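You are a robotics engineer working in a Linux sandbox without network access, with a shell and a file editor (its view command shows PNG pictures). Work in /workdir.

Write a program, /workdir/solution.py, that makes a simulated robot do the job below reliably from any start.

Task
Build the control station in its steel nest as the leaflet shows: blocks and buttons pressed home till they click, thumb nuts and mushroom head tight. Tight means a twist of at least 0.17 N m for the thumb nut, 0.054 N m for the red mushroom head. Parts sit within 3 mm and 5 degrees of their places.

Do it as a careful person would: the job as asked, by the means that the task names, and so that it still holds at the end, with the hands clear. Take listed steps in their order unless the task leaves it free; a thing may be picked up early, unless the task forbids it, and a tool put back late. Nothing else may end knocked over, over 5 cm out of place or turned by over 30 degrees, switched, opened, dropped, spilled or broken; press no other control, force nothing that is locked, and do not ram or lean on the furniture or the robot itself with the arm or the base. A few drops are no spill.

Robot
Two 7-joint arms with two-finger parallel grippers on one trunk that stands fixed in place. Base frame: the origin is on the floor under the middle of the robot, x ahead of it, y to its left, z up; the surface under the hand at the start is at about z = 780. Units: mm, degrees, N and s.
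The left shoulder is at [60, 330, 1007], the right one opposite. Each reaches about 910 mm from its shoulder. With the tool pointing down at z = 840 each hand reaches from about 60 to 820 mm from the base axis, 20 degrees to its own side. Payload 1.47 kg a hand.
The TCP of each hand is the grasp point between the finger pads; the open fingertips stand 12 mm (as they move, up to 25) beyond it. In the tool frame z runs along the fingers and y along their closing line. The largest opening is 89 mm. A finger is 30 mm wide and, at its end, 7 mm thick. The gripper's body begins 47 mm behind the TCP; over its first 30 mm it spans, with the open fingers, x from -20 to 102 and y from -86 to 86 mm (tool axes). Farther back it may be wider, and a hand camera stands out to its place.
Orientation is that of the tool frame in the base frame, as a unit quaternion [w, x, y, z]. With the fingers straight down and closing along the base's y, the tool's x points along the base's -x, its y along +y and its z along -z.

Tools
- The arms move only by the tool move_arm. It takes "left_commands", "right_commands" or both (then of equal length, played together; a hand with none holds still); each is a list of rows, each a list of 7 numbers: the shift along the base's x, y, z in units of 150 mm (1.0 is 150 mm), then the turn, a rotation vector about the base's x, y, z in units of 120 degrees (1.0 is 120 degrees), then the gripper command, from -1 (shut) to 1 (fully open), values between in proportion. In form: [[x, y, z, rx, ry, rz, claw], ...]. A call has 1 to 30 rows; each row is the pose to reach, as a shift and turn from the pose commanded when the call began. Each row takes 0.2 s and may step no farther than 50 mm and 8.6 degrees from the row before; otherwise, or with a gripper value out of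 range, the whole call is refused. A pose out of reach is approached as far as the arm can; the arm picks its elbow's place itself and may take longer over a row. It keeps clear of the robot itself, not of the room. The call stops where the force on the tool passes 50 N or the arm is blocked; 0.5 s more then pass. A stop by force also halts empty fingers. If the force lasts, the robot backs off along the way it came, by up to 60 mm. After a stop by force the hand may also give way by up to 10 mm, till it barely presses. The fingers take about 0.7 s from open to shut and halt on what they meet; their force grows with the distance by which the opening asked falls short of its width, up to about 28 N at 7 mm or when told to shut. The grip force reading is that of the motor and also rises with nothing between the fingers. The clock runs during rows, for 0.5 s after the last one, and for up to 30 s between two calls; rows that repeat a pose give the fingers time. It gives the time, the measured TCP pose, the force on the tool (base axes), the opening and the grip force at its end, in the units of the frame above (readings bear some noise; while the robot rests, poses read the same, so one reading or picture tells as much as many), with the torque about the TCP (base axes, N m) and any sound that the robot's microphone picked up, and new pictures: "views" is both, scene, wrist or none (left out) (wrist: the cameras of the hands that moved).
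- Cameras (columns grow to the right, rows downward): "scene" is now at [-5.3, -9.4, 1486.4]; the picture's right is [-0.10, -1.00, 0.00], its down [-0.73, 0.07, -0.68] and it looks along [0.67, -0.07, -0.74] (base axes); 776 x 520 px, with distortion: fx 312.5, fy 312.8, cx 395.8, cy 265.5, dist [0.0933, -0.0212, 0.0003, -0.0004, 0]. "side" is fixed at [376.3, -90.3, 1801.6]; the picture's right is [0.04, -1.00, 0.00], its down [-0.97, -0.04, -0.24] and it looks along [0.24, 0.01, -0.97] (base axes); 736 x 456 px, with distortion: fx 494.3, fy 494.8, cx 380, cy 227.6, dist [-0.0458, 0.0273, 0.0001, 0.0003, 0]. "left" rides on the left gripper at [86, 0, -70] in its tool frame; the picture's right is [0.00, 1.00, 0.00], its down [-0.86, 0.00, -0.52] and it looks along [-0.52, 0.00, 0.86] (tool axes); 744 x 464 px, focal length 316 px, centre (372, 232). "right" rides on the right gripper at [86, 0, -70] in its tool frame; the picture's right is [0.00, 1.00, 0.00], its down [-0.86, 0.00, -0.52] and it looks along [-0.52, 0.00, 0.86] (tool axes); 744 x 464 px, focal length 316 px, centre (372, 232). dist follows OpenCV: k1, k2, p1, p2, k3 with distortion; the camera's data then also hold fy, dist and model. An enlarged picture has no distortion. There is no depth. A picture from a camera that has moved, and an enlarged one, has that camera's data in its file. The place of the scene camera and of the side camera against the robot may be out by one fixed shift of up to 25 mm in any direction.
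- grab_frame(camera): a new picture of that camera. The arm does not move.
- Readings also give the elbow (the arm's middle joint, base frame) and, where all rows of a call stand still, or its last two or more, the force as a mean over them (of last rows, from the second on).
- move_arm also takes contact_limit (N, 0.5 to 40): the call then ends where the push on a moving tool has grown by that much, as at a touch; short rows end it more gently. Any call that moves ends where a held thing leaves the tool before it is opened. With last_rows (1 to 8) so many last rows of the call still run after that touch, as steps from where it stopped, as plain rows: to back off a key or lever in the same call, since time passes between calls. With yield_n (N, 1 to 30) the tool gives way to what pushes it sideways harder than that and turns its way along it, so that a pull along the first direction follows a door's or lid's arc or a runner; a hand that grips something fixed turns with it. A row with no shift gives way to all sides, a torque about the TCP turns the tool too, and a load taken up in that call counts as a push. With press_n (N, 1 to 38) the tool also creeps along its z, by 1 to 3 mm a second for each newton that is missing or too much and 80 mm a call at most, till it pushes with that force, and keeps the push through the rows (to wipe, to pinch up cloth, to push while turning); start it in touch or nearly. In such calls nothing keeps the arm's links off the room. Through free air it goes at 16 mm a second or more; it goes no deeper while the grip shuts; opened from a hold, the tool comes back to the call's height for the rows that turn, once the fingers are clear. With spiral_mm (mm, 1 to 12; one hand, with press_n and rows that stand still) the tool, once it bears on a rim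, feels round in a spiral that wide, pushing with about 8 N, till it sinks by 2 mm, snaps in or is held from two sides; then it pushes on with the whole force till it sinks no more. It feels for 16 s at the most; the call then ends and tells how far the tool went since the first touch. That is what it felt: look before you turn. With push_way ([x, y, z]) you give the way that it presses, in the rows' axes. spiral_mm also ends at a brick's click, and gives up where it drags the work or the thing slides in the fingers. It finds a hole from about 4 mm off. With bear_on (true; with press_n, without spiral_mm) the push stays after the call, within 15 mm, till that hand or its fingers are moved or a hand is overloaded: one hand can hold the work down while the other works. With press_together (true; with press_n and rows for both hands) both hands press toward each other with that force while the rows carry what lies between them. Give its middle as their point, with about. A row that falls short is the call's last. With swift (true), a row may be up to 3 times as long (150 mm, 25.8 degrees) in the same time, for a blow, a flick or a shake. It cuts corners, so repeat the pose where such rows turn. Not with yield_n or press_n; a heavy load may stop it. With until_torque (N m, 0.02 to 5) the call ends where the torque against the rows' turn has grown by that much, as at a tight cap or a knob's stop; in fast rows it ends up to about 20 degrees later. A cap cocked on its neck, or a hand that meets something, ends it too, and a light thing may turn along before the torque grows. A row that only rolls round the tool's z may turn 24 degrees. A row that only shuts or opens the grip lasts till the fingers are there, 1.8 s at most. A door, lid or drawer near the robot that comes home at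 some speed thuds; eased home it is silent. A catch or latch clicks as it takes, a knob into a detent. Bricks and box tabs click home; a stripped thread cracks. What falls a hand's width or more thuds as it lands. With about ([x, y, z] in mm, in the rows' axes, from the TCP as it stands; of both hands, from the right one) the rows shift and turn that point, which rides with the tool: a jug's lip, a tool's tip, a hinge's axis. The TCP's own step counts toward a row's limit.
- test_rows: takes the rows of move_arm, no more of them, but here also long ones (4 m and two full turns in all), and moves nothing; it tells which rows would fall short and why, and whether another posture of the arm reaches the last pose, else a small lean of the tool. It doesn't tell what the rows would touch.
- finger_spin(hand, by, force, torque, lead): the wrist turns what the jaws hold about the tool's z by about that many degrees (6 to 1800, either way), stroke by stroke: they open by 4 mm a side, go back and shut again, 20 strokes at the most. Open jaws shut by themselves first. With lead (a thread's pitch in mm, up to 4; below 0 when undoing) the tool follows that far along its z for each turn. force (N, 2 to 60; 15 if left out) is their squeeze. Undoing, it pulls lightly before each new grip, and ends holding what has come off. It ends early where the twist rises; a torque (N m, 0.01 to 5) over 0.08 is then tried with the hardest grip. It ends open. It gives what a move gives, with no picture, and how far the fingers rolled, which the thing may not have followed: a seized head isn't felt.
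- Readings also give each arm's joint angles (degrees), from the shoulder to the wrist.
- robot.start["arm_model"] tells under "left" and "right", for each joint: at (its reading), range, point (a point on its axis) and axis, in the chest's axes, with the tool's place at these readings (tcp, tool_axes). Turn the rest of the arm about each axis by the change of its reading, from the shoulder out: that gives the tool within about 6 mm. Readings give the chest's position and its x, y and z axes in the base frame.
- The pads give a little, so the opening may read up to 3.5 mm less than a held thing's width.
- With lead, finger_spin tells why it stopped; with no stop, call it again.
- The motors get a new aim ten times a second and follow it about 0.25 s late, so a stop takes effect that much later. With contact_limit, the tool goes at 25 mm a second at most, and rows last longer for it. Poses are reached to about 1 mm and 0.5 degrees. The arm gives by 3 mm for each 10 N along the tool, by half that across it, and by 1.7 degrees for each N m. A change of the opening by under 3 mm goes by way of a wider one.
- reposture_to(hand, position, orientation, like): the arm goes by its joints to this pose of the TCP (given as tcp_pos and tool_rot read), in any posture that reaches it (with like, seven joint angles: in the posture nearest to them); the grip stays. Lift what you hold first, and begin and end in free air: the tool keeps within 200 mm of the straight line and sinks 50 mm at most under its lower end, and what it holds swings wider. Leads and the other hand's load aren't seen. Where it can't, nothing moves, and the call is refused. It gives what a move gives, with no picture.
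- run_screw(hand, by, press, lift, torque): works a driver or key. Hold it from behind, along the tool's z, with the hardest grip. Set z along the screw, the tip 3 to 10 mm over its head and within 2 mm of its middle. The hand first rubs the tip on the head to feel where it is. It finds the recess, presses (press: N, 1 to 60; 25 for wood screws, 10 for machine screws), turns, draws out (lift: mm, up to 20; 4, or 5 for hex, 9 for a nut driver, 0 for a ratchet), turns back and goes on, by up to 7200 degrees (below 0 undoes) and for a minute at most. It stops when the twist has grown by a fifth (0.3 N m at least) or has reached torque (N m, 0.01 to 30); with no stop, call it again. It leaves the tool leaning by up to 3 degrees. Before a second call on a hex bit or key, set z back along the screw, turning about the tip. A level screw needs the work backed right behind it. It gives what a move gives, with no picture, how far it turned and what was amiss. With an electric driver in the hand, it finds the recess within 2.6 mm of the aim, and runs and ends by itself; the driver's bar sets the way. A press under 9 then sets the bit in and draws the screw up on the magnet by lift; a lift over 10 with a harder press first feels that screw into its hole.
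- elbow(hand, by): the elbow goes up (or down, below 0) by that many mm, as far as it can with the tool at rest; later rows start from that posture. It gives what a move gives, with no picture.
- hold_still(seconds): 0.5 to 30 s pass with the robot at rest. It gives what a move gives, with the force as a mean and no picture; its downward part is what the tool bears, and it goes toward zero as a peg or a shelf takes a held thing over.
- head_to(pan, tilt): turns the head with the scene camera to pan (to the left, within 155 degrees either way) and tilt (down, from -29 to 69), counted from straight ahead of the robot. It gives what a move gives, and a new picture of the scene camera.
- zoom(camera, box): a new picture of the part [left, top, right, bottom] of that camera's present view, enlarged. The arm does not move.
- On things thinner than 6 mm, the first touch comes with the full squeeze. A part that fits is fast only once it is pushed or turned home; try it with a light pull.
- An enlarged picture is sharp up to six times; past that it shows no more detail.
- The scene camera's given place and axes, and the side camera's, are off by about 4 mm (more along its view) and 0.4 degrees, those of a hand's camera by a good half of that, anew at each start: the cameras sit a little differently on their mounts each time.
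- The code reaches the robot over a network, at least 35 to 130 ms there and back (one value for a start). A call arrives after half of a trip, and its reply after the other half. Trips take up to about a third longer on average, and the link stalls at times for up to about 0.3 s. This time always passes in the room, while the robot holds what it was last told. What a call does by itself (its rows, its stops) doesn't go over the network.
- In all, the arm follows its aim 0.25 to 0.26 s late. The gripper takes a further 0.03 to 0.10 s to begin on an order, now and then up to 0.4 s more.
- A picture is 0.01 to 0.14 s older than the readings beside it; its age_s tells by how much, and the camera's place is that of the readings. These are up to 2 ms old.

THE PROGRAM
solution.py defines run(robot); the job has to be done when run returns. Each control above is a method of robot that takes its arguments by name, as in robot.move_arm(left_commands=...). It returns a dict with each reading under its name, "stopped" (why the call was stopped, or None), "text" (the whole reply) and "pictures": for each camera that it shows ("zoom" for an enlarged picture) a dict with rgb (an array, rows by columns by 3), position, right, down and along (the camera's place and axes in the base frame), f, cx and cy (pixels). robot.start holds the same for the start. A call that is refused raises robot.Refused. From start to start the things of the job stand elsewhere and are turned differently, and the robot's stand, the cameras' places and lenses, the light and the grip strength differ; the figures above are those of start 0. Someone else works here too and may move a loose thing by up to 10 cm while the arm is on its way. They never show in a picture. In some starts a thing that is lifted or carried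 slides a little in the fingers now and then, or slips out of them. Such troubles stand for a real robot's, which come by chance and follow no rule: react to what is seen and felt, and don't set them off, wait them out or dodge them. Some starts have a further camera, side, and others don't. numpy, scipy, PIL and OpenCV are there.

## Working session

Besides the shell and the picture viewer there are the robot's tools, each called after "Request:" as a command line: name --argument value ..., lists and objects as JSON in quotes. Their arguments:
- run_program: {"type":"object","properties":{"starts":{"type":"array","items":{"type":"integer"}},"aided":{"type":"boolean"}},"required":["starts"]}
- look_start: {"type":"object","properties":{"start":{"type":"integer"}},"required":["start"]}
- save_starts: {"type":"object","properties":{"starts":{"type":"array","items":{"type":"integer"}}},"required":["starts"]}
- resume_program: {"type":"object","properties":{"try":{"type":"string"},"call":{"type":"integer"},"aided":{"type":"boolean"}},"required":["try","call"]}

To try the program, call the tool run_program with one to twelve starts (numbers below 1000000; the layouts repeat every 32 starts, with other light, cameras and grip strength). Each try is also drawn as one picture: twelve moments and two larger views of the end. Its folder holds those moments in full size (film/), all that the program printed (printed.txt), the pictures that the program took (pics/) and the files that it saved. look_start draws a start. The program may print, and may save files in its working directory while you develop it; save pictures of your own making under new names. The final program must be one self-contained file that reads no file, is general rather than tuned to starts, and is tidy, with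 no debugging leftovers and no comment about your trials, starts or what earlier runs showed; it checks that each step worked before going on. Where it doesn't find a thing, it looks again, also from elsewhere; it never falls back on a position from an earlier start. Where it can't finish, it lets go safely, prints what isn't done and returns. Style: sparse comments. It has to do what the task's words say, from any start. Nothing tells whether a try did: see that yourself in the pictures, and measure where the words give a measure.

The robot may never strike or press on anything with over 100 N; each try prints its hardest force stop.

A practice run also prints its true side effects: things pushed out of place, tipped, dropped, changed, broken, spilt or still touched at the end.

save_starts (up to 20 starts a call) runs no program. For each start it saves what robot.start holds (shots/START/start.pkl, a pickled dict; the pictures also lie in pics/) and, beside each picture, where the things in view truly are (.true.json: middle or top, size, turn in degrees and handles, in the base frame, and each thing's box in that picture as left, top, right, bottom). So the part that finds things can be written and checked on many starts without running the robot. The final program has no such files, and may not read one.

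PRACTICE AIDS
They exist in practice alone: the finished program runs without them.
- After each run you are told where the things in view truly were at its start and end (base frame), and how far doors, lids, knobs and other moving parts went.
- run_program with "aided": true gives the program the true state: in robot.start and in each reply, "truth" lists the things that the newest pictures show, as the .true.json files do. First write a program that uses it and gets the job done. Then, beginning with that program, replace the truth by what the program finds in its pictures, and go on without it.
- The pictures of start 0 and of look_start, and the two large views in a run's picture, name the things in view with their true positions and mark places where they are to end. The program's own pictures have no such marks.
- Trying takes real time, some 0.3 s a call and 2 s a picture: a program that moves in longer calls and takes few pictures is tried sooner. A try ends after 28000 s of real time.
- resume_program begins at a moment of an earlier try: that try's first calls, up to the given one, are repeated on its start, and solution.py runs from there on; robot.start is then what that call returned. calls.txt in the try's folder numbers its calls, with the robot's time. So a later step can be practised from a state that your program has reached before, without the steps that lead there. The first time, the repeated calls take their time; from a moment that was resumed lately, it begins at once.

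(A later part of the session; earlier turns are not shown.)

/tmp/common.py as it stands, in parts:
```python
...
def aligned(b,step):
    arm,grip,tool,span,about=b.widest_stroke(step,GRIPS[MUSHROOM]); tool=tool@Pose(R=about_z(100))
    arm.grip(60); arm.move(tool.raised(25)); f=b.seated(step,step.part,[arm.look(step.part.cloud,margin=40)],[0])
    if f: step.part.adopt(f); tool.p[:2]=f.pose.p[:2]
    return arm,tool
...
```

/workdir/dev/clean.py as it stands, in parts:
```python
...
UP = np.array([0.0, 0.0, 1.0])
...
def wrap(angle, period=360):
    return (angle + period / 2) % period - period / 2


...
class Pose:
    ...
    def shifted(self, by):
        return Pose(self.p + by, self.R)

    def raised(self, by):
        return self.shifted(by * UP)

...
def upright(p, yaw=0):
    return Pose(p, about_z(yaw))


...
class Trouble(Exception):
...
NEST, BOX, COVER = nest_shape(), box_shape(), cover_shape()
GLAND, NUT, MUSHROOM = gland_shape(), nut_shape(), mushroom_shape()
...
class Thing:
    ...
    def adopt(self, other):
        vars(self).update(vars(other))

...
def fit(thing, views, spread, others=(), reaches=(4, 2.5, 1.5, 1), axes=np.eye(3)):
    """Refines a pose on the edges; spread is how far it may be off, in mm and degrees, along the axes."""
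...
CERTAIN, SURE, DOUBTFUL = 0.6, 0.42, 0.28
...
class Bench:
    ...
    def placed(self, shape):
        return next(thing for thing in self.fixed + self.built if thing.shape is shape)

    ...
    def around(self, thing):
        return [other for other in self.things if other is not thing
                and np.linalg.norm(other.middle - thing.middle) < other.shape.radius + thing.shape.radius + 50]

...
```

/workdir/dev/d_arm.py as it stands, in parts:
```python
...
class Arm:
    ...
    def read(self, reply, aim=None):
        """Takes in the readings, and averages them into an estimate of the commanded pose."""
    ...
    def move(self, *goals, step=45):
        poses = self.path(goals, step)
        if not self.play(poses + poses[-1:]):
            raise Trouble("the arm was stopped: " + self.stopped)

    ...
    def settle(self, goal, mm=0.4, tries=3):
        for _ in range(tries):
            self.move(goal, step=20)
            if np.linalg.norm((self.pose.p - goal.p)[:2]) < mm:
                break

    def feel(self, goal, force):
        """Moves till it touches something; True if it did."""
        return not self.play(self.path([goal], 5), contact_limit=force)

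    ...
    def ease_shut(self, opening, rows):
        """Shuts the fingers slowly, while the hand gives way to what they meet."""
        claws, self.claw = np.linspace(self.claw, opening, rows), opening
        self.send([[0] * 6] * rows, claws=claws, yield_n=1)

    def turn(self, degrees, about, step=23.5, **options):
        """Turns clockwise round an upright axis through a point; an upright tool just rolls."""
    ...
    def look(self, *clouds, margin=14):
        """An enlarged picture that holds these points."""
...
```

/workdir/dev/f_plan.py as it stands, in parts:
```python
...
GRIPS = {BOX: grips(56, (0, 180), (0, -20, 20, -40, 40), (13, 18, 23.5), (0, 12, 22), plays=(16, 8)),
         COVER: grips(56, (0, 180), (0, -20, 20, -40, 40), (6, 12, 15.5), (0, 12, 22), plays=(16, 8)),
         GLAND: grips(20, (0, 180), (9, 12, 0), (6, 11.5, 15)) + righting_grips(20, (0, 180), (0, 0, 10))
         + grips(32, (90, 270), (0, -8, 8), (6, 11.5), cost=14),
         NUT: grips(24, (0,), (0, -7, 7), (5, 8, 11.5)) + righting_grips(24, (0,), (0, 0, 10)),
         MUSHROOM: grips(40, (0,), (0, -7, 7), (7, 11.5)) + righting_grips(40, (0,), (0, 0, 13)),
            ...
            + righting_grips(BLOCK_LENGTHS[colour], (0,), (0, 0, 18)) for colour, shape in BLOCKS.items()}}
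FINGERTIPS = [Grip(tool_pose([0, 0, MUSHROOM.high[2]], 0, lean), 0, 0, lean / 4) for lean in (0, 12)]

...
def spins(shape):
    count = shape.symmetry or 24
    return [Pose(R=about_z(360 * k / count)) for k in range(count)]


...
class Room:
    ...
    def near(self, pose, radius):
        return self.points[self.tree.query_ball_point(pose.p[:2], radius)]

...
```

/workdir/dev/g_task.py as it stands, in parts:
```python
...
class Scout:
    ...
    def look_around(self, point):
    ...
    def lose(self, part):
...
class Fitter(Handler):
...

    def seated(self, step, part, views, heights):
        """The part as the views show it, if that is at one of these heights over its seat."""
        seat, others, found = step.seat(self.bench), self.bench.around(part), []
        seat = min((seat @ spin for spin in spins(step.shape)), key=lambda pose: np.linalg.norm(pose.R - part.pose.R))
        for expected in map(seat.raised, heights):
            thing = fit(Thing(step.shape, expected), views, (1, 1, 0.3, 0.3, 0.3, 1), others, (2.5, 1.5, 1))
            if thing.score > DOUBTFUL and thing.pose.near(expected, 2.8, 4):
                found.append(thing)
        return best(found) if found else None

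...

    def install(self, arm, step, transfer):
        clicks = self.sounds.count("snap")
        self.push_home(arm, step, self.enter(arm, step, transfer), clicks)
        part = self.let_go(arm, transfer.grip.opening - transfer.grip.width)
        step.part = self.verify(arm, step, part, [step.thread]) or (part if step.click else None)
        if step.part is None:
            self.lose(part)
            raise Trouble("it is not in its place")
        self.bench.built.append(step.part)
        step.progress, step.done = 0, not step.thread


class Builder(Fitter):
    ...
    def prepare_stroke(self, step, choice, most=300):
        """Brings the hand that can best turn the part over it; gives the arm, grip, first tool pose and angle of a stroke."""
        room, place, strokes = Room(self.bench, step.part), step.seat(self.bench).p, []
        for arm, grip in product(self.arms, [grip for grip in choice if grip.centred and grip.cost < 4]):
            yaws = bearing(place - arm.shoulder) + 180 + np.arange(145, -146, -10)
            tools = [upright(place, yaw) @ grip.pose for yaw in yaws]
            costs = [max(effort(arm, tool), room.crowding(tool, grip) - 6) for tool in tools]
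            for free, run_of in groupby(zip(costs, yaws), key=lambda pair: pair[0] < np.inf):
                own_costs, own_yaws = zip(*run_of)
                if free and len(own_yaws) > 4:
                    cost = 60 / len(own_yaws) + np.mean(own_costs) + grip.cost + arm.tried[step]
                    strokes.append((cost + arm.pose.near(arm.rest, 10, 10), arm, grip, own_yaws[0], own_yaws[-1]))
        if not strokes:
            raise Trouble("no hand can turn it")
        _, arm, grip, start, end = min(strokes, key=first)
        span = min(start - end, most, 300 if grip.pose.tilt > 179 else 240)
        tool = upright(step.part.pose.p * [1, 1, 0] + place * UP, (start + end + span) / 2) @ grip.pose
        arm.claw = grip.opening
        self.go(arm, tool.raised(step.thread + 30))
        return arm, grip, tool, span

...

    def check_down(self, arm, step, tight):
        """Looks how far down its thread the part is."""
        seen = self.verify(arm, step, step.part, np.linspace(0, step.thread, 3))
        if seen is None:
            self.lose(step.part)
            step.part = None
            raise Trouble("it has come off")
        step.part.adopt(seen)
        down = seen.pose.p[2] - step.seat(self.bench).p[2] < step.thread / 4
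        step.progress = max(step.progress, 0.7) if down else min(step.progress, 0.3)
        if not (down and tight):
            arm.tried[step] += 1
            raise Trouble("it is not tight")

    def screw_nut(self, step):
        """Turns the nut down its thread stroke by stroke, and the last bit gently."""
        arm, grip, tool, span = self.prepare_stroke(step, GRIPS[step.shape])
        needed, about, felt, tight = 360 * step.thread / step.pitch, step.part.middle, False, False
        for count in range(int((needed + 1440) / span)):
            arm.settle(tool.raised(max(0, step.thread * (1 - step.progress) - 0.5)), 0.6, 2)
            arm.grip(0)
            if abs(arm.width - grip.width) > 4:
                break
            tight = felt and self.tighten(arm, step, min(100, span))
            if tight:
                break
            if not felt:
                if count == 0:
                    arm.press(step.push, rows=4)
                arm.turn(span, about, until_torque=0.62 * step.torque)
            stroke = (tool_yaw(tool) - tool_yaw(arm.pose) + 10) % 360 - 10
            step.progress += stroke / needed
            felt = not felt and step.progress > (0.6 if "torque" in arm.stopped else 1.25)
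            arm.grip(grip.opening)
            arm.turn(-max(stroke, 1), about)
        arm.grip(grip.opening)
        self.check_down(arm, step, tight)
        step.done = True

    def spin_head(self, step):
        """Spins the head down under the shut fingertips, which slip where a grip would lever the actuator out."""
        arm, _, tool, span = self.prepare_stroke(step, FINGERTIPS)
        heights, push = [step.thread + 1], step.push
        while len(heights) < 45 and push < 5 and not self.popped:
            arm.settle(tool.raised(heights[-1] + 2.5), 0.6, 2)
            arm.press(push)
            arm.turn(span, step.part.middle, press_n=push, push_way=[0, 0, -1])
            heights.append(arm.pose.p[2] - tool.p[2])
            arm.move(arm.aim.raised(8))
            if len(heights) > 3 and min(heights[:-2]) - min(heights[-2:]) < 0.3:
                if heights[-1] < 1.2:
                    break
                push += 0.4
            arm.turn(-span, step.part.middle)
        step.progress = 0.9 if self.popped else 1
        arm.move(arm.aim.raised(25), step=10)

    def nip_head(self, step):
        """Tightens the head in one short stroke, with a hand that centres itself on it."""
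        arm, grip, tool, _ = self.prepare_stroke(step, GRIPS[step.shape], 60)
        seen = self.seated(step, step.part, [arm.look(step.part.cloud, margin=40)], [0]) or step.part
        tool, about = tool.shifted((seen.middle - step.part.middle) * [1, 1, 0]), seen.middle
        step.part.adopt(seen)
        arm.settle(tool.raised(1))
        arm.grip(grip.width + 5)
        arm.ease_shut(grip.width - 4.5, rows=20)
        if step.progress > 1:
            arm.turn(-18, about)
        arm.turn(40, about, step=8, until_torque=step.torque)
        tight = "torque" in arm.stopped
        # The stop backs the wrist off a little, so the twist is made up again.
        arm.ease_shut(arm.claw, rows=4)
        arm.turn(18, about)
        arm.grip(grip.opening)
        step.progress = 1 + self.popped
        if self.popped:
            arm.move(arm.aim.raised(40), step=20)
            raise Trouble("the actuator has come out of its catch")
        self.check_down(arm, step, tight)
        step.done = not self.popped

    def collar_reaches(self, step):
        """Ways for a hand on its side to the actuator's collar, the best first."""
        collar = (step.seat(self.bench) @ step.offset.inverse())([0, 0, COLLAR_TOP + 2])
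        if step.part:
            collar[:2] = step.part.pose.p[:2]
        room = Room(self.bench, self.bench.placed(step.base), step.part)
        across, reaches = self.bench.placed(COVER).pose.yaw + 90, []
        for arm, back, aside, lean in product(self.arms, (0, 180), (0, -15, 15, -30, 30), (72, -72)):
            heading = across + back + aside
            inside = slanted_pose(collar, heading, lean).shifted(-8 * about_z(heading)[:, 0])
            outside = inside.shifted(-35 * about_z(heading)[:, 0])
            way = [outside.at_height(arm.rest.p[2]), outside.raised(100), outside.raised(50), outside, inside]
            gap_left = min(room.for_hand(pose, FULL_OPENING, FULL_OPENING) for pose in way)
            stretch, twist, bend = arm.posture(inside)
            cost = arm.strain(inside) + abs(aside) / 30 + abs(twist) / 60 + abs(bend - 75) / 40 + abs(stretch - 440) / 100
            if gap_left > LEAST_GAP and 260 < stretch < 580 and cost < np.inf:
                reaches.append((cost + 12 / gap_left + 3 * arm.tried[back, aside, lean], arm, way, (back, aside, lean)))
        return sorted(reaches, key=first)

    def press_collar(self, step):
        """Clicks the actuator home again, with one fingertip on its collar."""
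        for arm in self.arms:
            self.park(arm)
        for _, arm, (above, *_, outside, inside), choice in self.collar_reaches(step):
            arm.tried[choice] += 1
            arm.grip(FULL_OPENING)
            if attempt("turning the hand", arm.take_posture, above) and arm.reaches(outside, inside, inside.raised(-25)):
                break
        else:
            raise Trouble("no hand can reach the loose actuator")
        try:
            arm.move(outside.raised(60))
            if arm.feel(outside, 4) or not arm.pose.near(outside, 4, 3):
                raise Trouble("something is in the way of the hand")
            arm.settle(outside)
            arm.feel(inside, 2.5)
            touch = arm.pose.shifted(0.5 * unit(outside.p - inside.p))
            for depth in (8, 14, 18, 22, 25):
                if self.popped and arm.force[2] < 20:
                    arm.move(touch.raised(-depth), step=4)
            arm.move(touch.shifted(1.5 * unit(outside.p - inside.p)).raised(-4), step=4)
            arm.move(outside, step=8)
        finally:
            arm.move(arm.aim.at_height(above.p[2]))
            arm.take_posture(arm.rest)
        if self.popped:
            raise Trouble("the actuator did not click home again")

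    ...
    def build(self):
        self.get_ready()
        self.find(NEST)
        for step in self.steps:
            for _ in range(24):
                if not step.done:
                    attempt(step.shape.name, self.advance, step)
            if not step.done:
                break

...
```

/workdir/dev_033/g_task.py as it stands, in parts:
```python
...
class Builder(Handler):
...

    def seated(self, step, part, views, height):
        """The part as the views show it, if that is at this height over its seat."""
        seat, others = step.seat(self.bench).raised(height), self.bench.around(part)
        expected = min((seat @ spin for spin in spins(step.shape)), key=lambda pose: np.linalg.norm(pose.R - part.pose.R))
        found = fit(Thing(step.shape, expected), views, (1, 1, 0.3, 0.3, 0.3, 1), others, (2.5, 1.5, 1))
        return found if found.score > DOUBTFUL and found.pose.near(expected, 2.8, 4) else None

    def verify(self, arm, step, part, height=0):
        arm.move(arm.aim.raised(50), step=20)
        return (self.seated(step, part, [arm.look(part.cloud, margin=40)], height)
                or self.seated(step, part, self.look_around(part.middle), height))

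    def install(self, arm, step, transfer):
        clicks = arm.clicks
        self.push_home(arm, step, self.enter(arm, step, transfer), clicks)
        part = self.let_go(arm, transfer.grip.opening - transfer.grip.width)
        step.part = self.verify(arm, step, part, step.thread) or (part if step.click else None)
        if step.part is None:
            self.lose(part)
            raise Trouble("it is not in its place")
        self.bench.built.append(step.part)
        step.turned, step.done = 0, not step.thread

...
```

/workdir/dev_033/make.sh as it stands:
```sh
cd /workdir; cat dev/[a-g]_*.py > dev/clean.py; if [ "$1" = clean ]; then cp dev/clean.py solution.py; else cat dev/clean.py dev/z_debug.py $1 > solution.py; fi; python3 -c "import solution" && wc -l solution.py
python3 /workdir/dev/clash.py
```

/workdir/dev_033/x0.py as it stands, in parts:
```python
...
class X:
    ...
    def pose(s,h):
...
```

```bash
cd /workdir; python3 - <<'E'
def sub(a,b):
    global s
    assert s.count(a)==1,a
    s=s.replace(a,b)
def block(start,end,new):
    global s
    i=s.index(start); j=s.index(end,i); s=s[:i]+new+s[j:]
p='dev/f_plan.py'; s=open(p).read()
sub("MUSHROOM.high[2]], 0, lean)","MUSHROOM.high[2] + lean / 7], 0, lean)")
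open(p,'w').write(s)
p='dev/g_task.py'; s=open(p).read()
block("    def seated(self","    def install(",'''    def seated(self, step, part, views, height):
        """The part as the views show it, if that is at this height over its seat."""
        seat, others = step.seat(self.bench).raised(height), self.bench.around(part)
        expected = min((seat @ spin for spin in spins(step.shape)), key=lambda pose: np.linalg.norm(pose.R - part.pose.R))
        found = fit(Thing(step.shape, expected), views, (1, 1, 0.3, 0.3, 0.3, 1), others, (2.5, 1.5, 1))
        return found if found.score > DOUBTFUL and found.pose.near(expected, 2.8, 4) else None

    def verify(self, arm, step, part, height=0):
        arm.move(arm.aim.raised(50), step=20)
        return (self.seated(step, part, [arm.look(part.cloud, margin=40)], height)
                or self.seated(step, part, self.look_around(part.middle), height))

''')
sub("self.verify(arm, step, part, [step.thread])","self.verify(arm, step, part, step.thread)")
block("    def check_down(","    def screw_nut(",'''    def check_down(self, arm, step, tight):
        """Looks whether the part is at the end of its thread."""
        down = self.verify(arm, step, step.part)
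        if down:
            step.part.adopt(down)
            step.progress = max(step.progress, 0.7)
        elif any(self.verify(arm, step, step.part, height) for height in (step.thread, step.thread / 2)):
            step.progress = min(step.progress, 0.3)
        else:
            self.lose(step.part)
            step.part = None
        if not (down and tight):
            arm.tried[step] += 1
            raise Trouble("it is not tight")

''')
sub('''        tool = upright(step.part.pose.p * [1, 1, 0] + place * UP, (start + end + span) / 2) @ grip.pose
''','''        # A short stroke is made with the fingers across the station, where it gives way most easily.
        across, middle = self.bench.placed(COVER).pose.yaw + 15, (start + end + span) / 2
        yaw = min(np.arange(end + span, start + 1, 5), key=lambda yaw: abs(wrap(yaw - across, 180)) + abs(yaw - middle) / 3)
        tool = upright(step.part.pose.p * [1, 1, 0] + place * UP, yaw) @ grip.pose
''')
block("    def nip_head(","    def collar_reaches(",'''    def nip_head(self, step):
        """Tightens the head in one short stroke, with a light grip that centres itself."""
        arm, grip, tool, _ = self.prepare_stroke(step, GRIPS[step.shape], 60)
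        seen = self.seated(step, step.part, [arm.look(step.part.cloud, margin=40)], 0) or step.part
        tool, about = tool.shifted((seen.middle - step.part.middle) * [1, 1, 0]), seen.middle
        step.part.adopt(seen)
        arm.settle(tool.raised(1), 1)
        arm.grip(grip.width + 5)
        arm.settle(tool.raised(1))
        arm.ease_shut(grip.width - 3.8 - min(arm.tried[step], 6) / 2, rows=20)
        if step.progress > 1:
            arm.turn(-15, about, step=8)
            arm.ease_shut(arm.claw, rows=4)
        arm.turn(48, about, step=8, until_torque=step.torque)
        tight = "torque" in arm.stopped
        # The stop backs the wrist off a little, so that twist is made up again.
        arm.ease_shut(arm.claw, rows=4)
        arm.turn(16, about)
        arm.grip(grip.opening)
        step.progress = 1 + (tight and self.popped)
        if self.popped:
            arm.move(arm.aim.raised(40), step=20)
            raise Trouble("the actuator has come out of its catch")
        self.check_down(arm, step, tight)
        step.done = not self.popped

''')
sub("arm.move(outside.raised(60))","arm.settle(outside.raised(60), 1.5)")
sub("if arm.feel(outside, 4) or not arm.pose.near(outside, 4, 3):","if arm.feel(outside, 4) or not arm.pose.near(outside, 6, 3):")
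sub("if heights[-1] < 1.2:","if heights[-1] < 1.4:")
sub("for _ in range(24):","for _ in range(40 if step.shape is MUSHROOM else 16):")
open(p,'w').write(s)
E
sed -i 's/margin=40)\],\[0\])/margin=40)],0)/' /tmp/common.py; sed -n '/def nip_head/,/def collar/p;/def prepare_stroke/,/def tighten/p' dev/g_task.py | head -30; sh dev/make.sh
```

```text
    def prepare_stroke(self, step, choice, most=300):
        """Brings the hand that can best turn the part over it; gives the arm, grip, first tool pose and angle of a stroke."""
        room, place, strokes = Room(self.bench, step.part), step.seat(self.bench).p, []
        for arm, grip in product(self.arms, [grip for grip in choice if grip.centred and grip.cost < 4]):
            yaws = bearing(place - arm.shoulder) + 180 + np.arange(145, -146, -10)
            tools = [upright(place, yaw) @ grip.pose for yaw in yaws]
            costs = [max(effort(arm, tool), room.crowding(tool, grip) - 6) for tool in tools]
            for free, run_of in groupby(zip(costs, yaws), key=lambda pair: pair[0] < np.inf):
                own_costs, own_yaws = zip(*run_of)
                if free and len(own_yaws) > 4:
                    cost = 60 / len(own_yaws) + np.mean(own_costs) + grip.cost + arm.tried[step]
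                    strokes.append((cost + arm.pose.near(arm.rest, 10, 10), arm, grip, own_yaws[0], own_yaws[-1]))
        if not strokes:
            raise Trouble("no hand can turn it")
        _, arm, grip, start, end = min(strokes, key=first)
        span = min(start - end, most, 300 if grip.pose.tilt > 179 else 240)
        # A short stroke is made with the fingers across the station, where it gives way most easily.
        across, middle = self.bench.placed(COVER).pose.yaw + 15, (start + end + span) / 2
        yaw = min(np.arange(end + span, start + 1, 5), key=lambda yaw: abs(wrap(yaw - across, 180)) + abs(yaw - middle) / 3)
        tool = upright(step.part.pose.p * [1, 1, 0] + place * UP, yaw) @ grip.pose
        arm.claw = grip.opening
        self.go(arm, tool.raised(step.thread + 30))
        return arm, grip, tool, span

    def tighten(self, arm, step, most):
    def nip_head(self, step):
        """Tightens the head in one short stroke, with a light grip that centres itself."""
        arm, grip, tool, _ = self.prepare_stroke(step, GRIPS[step.shape], 60)
        seen = self.seated(step, step.part, [arm.look(step.part.cloud, margin=40)], 0) or step.part
        tool, about = tool.shifted((seen.middle - step.part.middle) * [1, 1, 0]), seen.middle
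2032 solution.py
twice: ['run']
undefined: set()
```

Request:
run_program --starts '[32,34,35,39,41,47]' --aided true

```text
start 32: the program ran to its end; ended at 30 s after 13 calls; force stops 0; side effects: none; picture: runs/059_start32/film.png
truly, at the start (base frame, mm): steel nest middle [690.0, -20.0, 789.0], turned -91.0 degrees; station box middle [578.0, 258.0, 817.0], turned -86.0 degrees; cable gland middle [734.0, 328.0, 794.0], turned -86.0 degrees; cable gland middle [543.0, -26.0, 790.0], turned 5.0 degrees; station cover middle [668.0, 264.0, 795.0], turned -86.0 degrees; green contact block middle [624.0, -319.0, 801.0], turned -85.0 degrees; blue lamp block middle [736.0, -412.0, 801.0], turned -179.0 degrees; red contact block middle [692.0, -241.0, 801.0], turned 78.0 degrees; thumb nut middle [680.0, -181.0, 792.0], turned 32.0 degrees; thumb nut middle [554.0, -70.0, 788.0], turned -83.0 degrees; green run button middle [563.0, -413.0, 797.0], turned 159.0 degrees; blue pilot lens middle [832.0, -234.0, 794.0], turned 57.0 degrees; stop actuator middle [749.0, -210.0, 803.0], turned -109.0 degrees; red mushroom head middle [731.0, -358.0, 795.0], turned 179.0 degrees; yellow wooden block middle [525.0, -589.0, 802.0], turned -3.0 degrees; orange wooden block middle [535.0, -520.0, 802.0], turned -14.0 degrees
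truly, at the end (base frame, mm): steel nest middle [690.0, -20.0, 789.0], turned -91.0 degrees; station box middle [578.0, 258.0, 817.0], turned -86.0 degrees; cable gland middle [734.0, 328.0, 794.0], turned -86.0 degrees; cable gland middle [543.0, -26.0, 790.0], turned 5.0 degrees; station cover middle [668.0, 264.0, 795.0], turned -86.0 degrees; green contact block middle [624.0, -319.0, 801.0], turned -85.0 degrees; blue lamp block middle [736.0, -412.0, 801.0], turned -179.0 degrees; red contact block middle [692.0, -241.0, 801.0], turned 78.0 degrees; thumb nut middle [680.0, -181.0, 792.0], turned 32.0 degrees; thumb nut middle [554.0, -70.0, 788.0], turned -83.0 degrees; green run button middle [563.0, -413.0, 797.0], turned 159.0 degrees; blue pilot lens middle [832.0, -234.0, 794.0], turned 57.0 degrees; stop actuator middle [749.0, -210.0, 803.0], turned -109.0 degrees; red mushroom head middle [731.0, -358.0, 795.0], turned 179.0 degrees; orange wooden block middle [535.0, -520.0, 802.0], turned -14.0 degrees; yellow wooden block middle [525.0, -589.0, 802.0], turned -3.0 degrees
looking over the bench: the hand camera does not show its fingers clearly
Not done: box, green contact block, blue lamp block, red contact block, gland, gland, cover, thumb nut, thumb nut, run button, pilot lens, stop actuator, mushroom head

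start 34: the program ran to its end; ended at 1120 s after 650 calls; force stops 0; side effects: none; picture: runs/059_start34/film.png
truly, at the start (base frame, mm): steel nest middle [483.0, 15.0, 789.0], turned -174.0 degrees; station box middle [535.0, 257.0, 817.0], turned -91.0 degrees; cable gland middle [685.0, 227.0, 794.0], turned -61.0 degrees; cable gland middle [716.0, 67.0, 790.0], turned -53.0 degrees; station cover middle [625.0, 255.0, 795.0], turned -91.0 degrees; green contact block middle [646.0, -83.0, 797.0], turned 147.0 degrees; blue lamp block middle [609.0, -260.0, 801.0], turned 30.0 degrees; red contact block middle [703.0, -10.0, 797.0], turned -4.0 degrees; thumb nut middle [731.0, -112.0, 788.0], turned -31.0 degrees; thumb nut middle [660.0, -181.0, 792.0], turned 35.0 degrees; green run button middle [532.0, -285.0, 797.0], turned 11.0 degrees; blue pilot lens middle [525.0, -233.0, 798.0], turned 153.0 degrees; stop actuator middle [784.0, -90.0, 799.0], turned -156.0 degrees; red mushroom head middle [662.0, -413.0, 795.0], turned 106.0 degrees; housing tray middle [603.0, 256.0, 787.0], turned -91.0 degrees; yellow wooden block middle [490.0, -574.0, 802.0], turned 4.0 degrees
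truly, at the end (base frame, mm): steel nest middle [483.0, 15.0, 789.0], turned -174.0 degrees; station box middle [484.0, 15.0, 823.0], turned -174.0 degrees; cable gland middle [380.0, 4.0, 810.0], turned -174.0 degrees; cable gland middle [588.0, 26.0, 810.0], turned 6.0 degrees; station cover middle [485.0, 14.0, 831.0], turned -174.0 degrees; green contact block middle [525.0, 19.0, 812.0], turned -174.0 degrees; blue lamp block middle [484.0, 15.0, 812.0], turned -174.0 degrees; red contact block middle [442.0, 10.0, 812.0], turned 5.0 degrees; thumb nut middle [404.0, 7.0, 850.0], turned -18.0 degrees; thumb nut middle [563.0, 23.0, 850.0], turned -42.0 degrees; green run button middle [526.0, 18.0, 845.0], turned 47.0 degrees; blue pilot lens middle [485.0, 14.0, 847.0], turned 174.0 degrees; stop actuator middle [443.0, 10.0, 851.0], turned 156.0 degrees; red mushroom head middle [443.0, 10.0, 871.0], turned 178.0 degrees; orange wooden block middle [491.0, -504.0, 802.0], turned -7.0 degrees; yellow wooden block middle [490.0, -574.0, 802.0], turned 4.0 degrees
gland: the fingers missed it
The control station is built.

start 35: the program ran to its end; ended at 1082 s after 624 calls; force stops 0; side effects: none; picture: runs/059_start35/film.png
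truly, at the start (base frame, mm): steel nest middle [575.0, 133.0, 789.0], turned -94.0 degrees; station box middle [518.0, 435.0, 817.0], turned 104.0 degrees; cable gland middle [640.0, 301.0, 794.0], turned -163.0 degrees; cable gland middle [413.0, 425.0, 790.0], turned -149.0 degrees; station cover middle [719.0, 202.0, 791.0], turned 92.0 degrees; green contact block middle [516.0, -45.0, 801.0], turned -164.0 degrees; blue lamp block middle [464.0, -263.0, 801.0], turned 64.0 degrees; red contact block middle [478.0, 47.0, 797.0], turned 141.0 degrees; thumb nut middle [447.0, 191.0, 788.0], turned 16.0 degrees; thumb nut middle [732.0, -105.0, 788.0], turned 164.0 degrees; green run button middle [661.0, -107.0, 797.0], turned -18.0 degrees; blue pilot lens middle [715.0, -6.0, 794.0], turned 30.0 degrees; stop actuator middle [608.0, -176.0, 803.0], turned 167.0 degrees; red mushroom head middle [494.0, -168.0, 795.0], turned -166.0 degrees; button tray middle [558.0, -155.0, 787.0], turned -90.0 degrees; orange wooden block middle [451.0, -385.0, 802.0], turned -14.0 degrees
truly, at the end (base frame, mm): steel nest middle [575.0, 134.0, 789.0], turned -94.0 degrees; station box middle [575.0, 134.0, 823.0], turned -94.0 degrees; cable gland middle [582.0, 238.0, 810.0], turned 86.0 degrees; cable gland middle [567.0, 30.0, 810.0], turned -94.0 degrees; station cover middle [575.0, 133.0, 831.0], turned -94.0 degrees; green contact block middle [578.0, 176.0, 812.0], turned -95.0 degrees; blue lamp block middle [575.0, 134.0, 812.0], turned -94.0 degrees; red contact block middle [572.0, 92.0, 812.0], turned 86.0 degrees; thumb nut middle [581.0, 214.0, 850.0], turned -7.0 degrees; thumb nut middle [569.0, 54.0, 850.0], turned 163.0 degrees; green run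 button middle [578.0, 175.0, 845.0], turned 23.0 degrees; blue pilot lens middle [575.0, 133.0, 847.0], turned 55.0 degrees; stop actuator middle [572.0, 91.0, 851.0], turned 178.0 degrees; red mushroom head middle [572.0, 91.0, 871.0], turned -169.0 degrees; yellow wooden block middle [440.0, -454.0, 802.0], turned -3.0 degrees; orange wooden block middle [451.0, -385.0, 802.0], turned -14.0 degrees
blue lamp block: it is not where it was
The control station is built.

start 39: the program ran to its end; ended at 1077 s after 641 calls; force stops 0; side effects: none; picture: runs/059_start39/film.png
truly, at the start (base frame, mm): steel nest middle [500.0, 174.0, 789.0], turned -137.0 degrees; station box middle [541.0, 458.0, 817.0], turned -91.0 degrees; cable gland middle [710.0, 562.0, 794.0], turned 112.0 degrees; cable gland middle [811.0, 379.0, 790.0], turned 51.0 degrees; station cover middle [631.0, 456.0, 795.0], turned -91.0 degrees; green contact block middle [674.0, 72.0, 797.0], turned -89.0 degrees; blue lamp block middle [516.0, -144.0, 801.0], turned 17.0 degrees; red contact block middle [470.0, 8.0, 797.0], turned -180.0 degrees; thumb nut middle [761.0, 193.0, 788.0], turned 83.0 degrees; thumb nut middle [567.0, -68.0, 792.0], turned -10.0 degrees; green run button middle [583.0, 6.0, 797.0], turned -95.0 degrees; blue pilot lens middle [772.0, 31.0, 794.0], turned -8.0 degrees; stop actuator middle [633.0, -35.0, 803.0], turned 106.0 degrees; red mushroom head middle [683.0, -173.0, 795.0], turned -160.0 degrees; orange wooden block middle [491.0, -318.0, 802.0], turned -20.0 degrees; button tray middle [608.0, -105.0, 787.0], turned -90.0 degrees
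truly, at the end (base frame, mm): steel nest middle [500.0, 174.0, 789.0], turned -137.0 degrees; station box middle [500.0, 174.0, 823.0], turned -137.0 degrees; cable gland middle [424.0, 102.0, 810.0], turned -137.0 degrees; cable gland middle [577.0, 245.0, 810.0], turned 43.0 degrees; station cover middle [501.0, 174.0, 831.0], turned -137.0 degrees; green contact block middle [531.0, 202.0, 812.0], turned -138.0 degrees; blue lamp block middle [500.0, 174.0, 812.0], turned 43.0 degrees; red contact block middle [469.0, 145.0, 812.0], turned -137.0 degrees; thumb nut middle [442.0, 119.0, 850.0], turned 53.0 degrees; thumb nut middle [559.0, 228.0, 850.0], turned -6.0 degrees; green run button middle [531.0, 202.0, 845.0], turned -8.0 degrees; blue pilot lens middle [501.0, 174.0, 847.0], turned 37.0 degrees; stop actuator middle [470.0, 145.0, 851.0], turned 110.0 degrees; red mushroom head middle [470.0, 145.0, 871.0], turned -139.0 degrees; yellow wooden block middle [473.0, -386.0, 802.0], turned -9.0 degrees; orange wooden block middle [491.0, -318.0, 802.0], turned -20.0 degrees
truly, parts that move: rear probe pin slides from 0 (shut) to 2 (open) mm: -0 at the start, -0 to -0 on the way, -0 at the end
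box: it is not where it was
The control station is built.

start 41: the program ran to its end; ended at 1017 s after 620 calls; force stops 0; side effects: none; picture: runs/059_start41/film.png
truly, at the start (base frame, mm): steel nest middle [471.0, 204.0, 789.0], turned 176.0 degrees; station box middle [540.0, 415.0, 817.0], turned -90.0 degrees; cable gland middle [700.0, 475.0, 794.0], turned -90.0 degrees; cable gland middle [704.0, 229.0, 790.0], turned 146.0 degrees; station cover middle [630.0, 415.0, 795.0], turned -90.0 degrees; green contact block middle [773.0, -95.0, 797.0], turned 160.0 degrees; blue lamp block middle [508.0, -237.0, 801.0], turned -113.0 degrees; red contact block middle [539.0, -96.0, 801.0], turned -69.0 degrees; thumb nut middle [675.0, 123.0, 788.0], turned 13.0 degrees; thumb nut middle [602.0, 34.0, 788.0], turned 18.0 degrees; green run button middle [584.0, -199.0, 797.0], turned 47.0 degrees; blue pilot lens middle [763.0, 65.0, 794.0], turned 145.0 degrees; stop actuator middle [698.0, 47.0, 799.0], turned 38.0 degrees; red mushroom head middle [677.0, -213.0, 795.0], turned 23.0 degrees; housing tray middle [608.0, 415.0, 787.0], turned -90.0 degrees; button tray middle [608.0, -155.0, 787.0], turned -90.0 degrees
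truly, at the end (base frame, mm): steel nest middle [471.0, 204.0, 789.0], turned 176.0 degrees; station box middle [471.0, 204.0, 823.0], turned 176.0 degrees; cable gland middle [576.0, 196.0, 810.0], turned -4.0 degrees; cable gland middle [367.0, 212.0, 810.0], turned 176.0 degrees; station cover middle [472.0, 205.0, 831.0], turned 175.0 degrees; green contact block middle [513.0, 201.0, 812.0], turned 176.0 degrees; blue lamp block middle [471.0, 204.0, 812.0], turned -5.0 degrees; red contact block middle [430.0, 207.0, 812.0], turned -4.0 degrees; thumb nut middle [392.0, 210.0, 850.0], turned -15.0 degrees; thumb nut middle [551.0, 198.0, 850.0], turned 1.0 degrees; green run button middle [514.0, 201.0, 845.0], turned 54.0 degrees; blue pilot lens middle [472.0, 205.0, 847.0], turned 140.0 degrees; stop actuator middle [430.0, 208.0, 851.0], turned 39.0 degrees; red mushroom head middle [430.0, 208.0, 871.0], turned 57.0 degrees; orange wooden block middle [511.0, -402.0, 802.0], turned -2.0 degrees; yellow wooden block middle [515.0, -472.0, 802.0], turned 9.0 degrees
box: it slipped out of the fingers
The control station is built.

start 47: the program ran to its end; ended at 1004 s after 601 calls; force stops 0; side effects: none; picture: runs/059_start47/film.png
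truly, at the start (base frame, mm): steel nest middle [563.0, 80.0, 789.0], turned -90.0 degrees; station box middle [490.0, 365.0, 817.0], turned -90.0 degrees; cable gland middle [647.0, 246.0, 794.0], turned 1.0 degrees; cable gland middle [555.0, 240.0, 794.0], turned -1.0 degrees; station cover middle [580.0, 365.0, 795.0], turned -90.0 degrees; green contact block middle [448.0, 62.0, 797.0], turned -156.0 degrees; blue lamp block middle [503.0, -232.0, 801.0], turned -122.0 degrees; red contact block middle [475.0, -12.0, 797.0], turned -157.0 degrees; thumb nut middle [554.0, -151.0, 792.0], turned 67.0 degrees; thumb nut middle [662.0, 136.0, 788.0], turned -19.0 degrees; green run button middle [473.0, -147.0, 797.0], turned 50.0 degrees; blue pilot lens middle [730.0, -29.0, 794.0], turned 142.0 degrees; stop actuator middle [417.0, -80.0, 799.0], turned -79.0 degrees; red mushroom head middle [608.0, -230.0, 795.0], turned -174.0 degrees; housing tray middle [558.0, 365.0, 787.0], turned -90.0 degrees; button tray middle [558.0, -205.0, 787.0], turned -90.0 degrees
truly, at the end (base frame, mm): steel nest middle [563.0, 80.0, 789.0], turned -90.0 degrees; station box middle [563.0, 80.0, 823.0], turned -90.0 degrees; cable gland middle [563.0, -24.0, 810.0], turned -90.0 degrees; cable gland middle [563.0, 185.0, 810.0], turned 90.0 degrees; station cover middle [564.0, 80.0, 831.0], turned -90.0 degrees; green contact block middle [563.0, 122.0, 812.0], turned -91.0 degrees; blue lamp block middle [563.0, 80.0, 812.0], turned -90.0 degrees; red contact block middle [563.0, 38.0, 812.0], turned -90.0 degrees; thumb nut middle [563.0, 0.0, 850.0], turned 58.0 degrees; thumb nut middle [564.0, 160.0, 850.0], turned -34.0 degrees; green run button middle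 [564.0, 122.0, 845.0], turned 20.0 degrees; blue pilot lens middle [564.0, 80.0, 847.0], turned 172.0 degrees; stop actuator middle [563.0, 38.0, 851.0], turned -28.0 degrees; red mushroom head middle [563.0, 38.0, 871.0], turned 144.0 degrees; orange wooden block middle [446.0, -436.0, 802.0], turned -13.0 degrees; yellow wooden block middle [436.0, -506.0, 802.0], turned -2.0 degrees
The control station is built.
```

```bash
cd /workdir; ls runs | tail -20; wc -l dev/*.py; cat dev/make.sh; ls runs/059_start32 runs/059_start32/pics | head -60; cat runs/059_start32/printed.txt | head -50
```

```text
048_start11
049_start11
050_start11
051_start11
052_start11
053_start11
054_start11
055_start11
056_start11
057_start11
058_start0
058_start13
058_start5
058_start9
059_start32
059_start34
059_start35
059_start39
059_start41
059_start47
   110 dev/a_base.py
   277 dev/b_shapes.py
   424 dev/c_vision.py
    15 dev/clash.py
  1899 dev/clean.py
   168 dev/d_arm.py
   103 dev/dims.py
     9 dev/dims2.py
    19 dev/e1.py
    19 dev/e2.py
    16 dev/e3.py
    24 dev/e4.py
    24 dev/e5.py
    13 dev/e6.py
    31 dev/e7.py
    45 dev/e8.py
   149 dev/e_bench.py
   188 dev/f_plan.py
   583 dev/g_task.py
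    66 dev/geo0.py
    25 dev/lib.py
    18 dev/mkresume.py
    11 dev/mont.py
   129 dev/old_arm.py
    56 dev/r0.py
    41 dev/show.py
    20 dev/top.py
    32 dev/tri.py
     7 dev/v1.py
    73 dev/x0.py
    32 dev/x1.py
    62 dev/x2.py
    75 dev/x3.py
   133 dev/z_debug.py
  4896 total
cd /workdir; cat dev/[a-g]_*.py > dev/clean.py; if [ "$1" = clean ]; then cp dev/clean.py solution.py; else cat dev/clean.py dev/z_debug.py $1 > solution.py; fi; python3 -c "import solution" && wc -l solution.py
python3 /workdir/dev/clash.py
runs/059_start32:
calls.txt
film
film.png
log.txt
pics
printed.txt
solution.py
views.pkl

runs/059_start32/pics:
000_left.json
000_left.png
000_right.json
000_right.png
000_scene.json
000_scene.png
000_side.json
000_side.png
008_zoom.json
008_zoom.png
012_zoom.json
012_zoom.png
016_zoom.json
016_zoom.png
looking over the bench: the hand camera does not show its fingers clearly
Not done: box, green contact block, blue lamp block, red contact block, gland, gland, cover, thumb nut, thumb nut, run button, pilot lens, stop actuator, mushroom head
```

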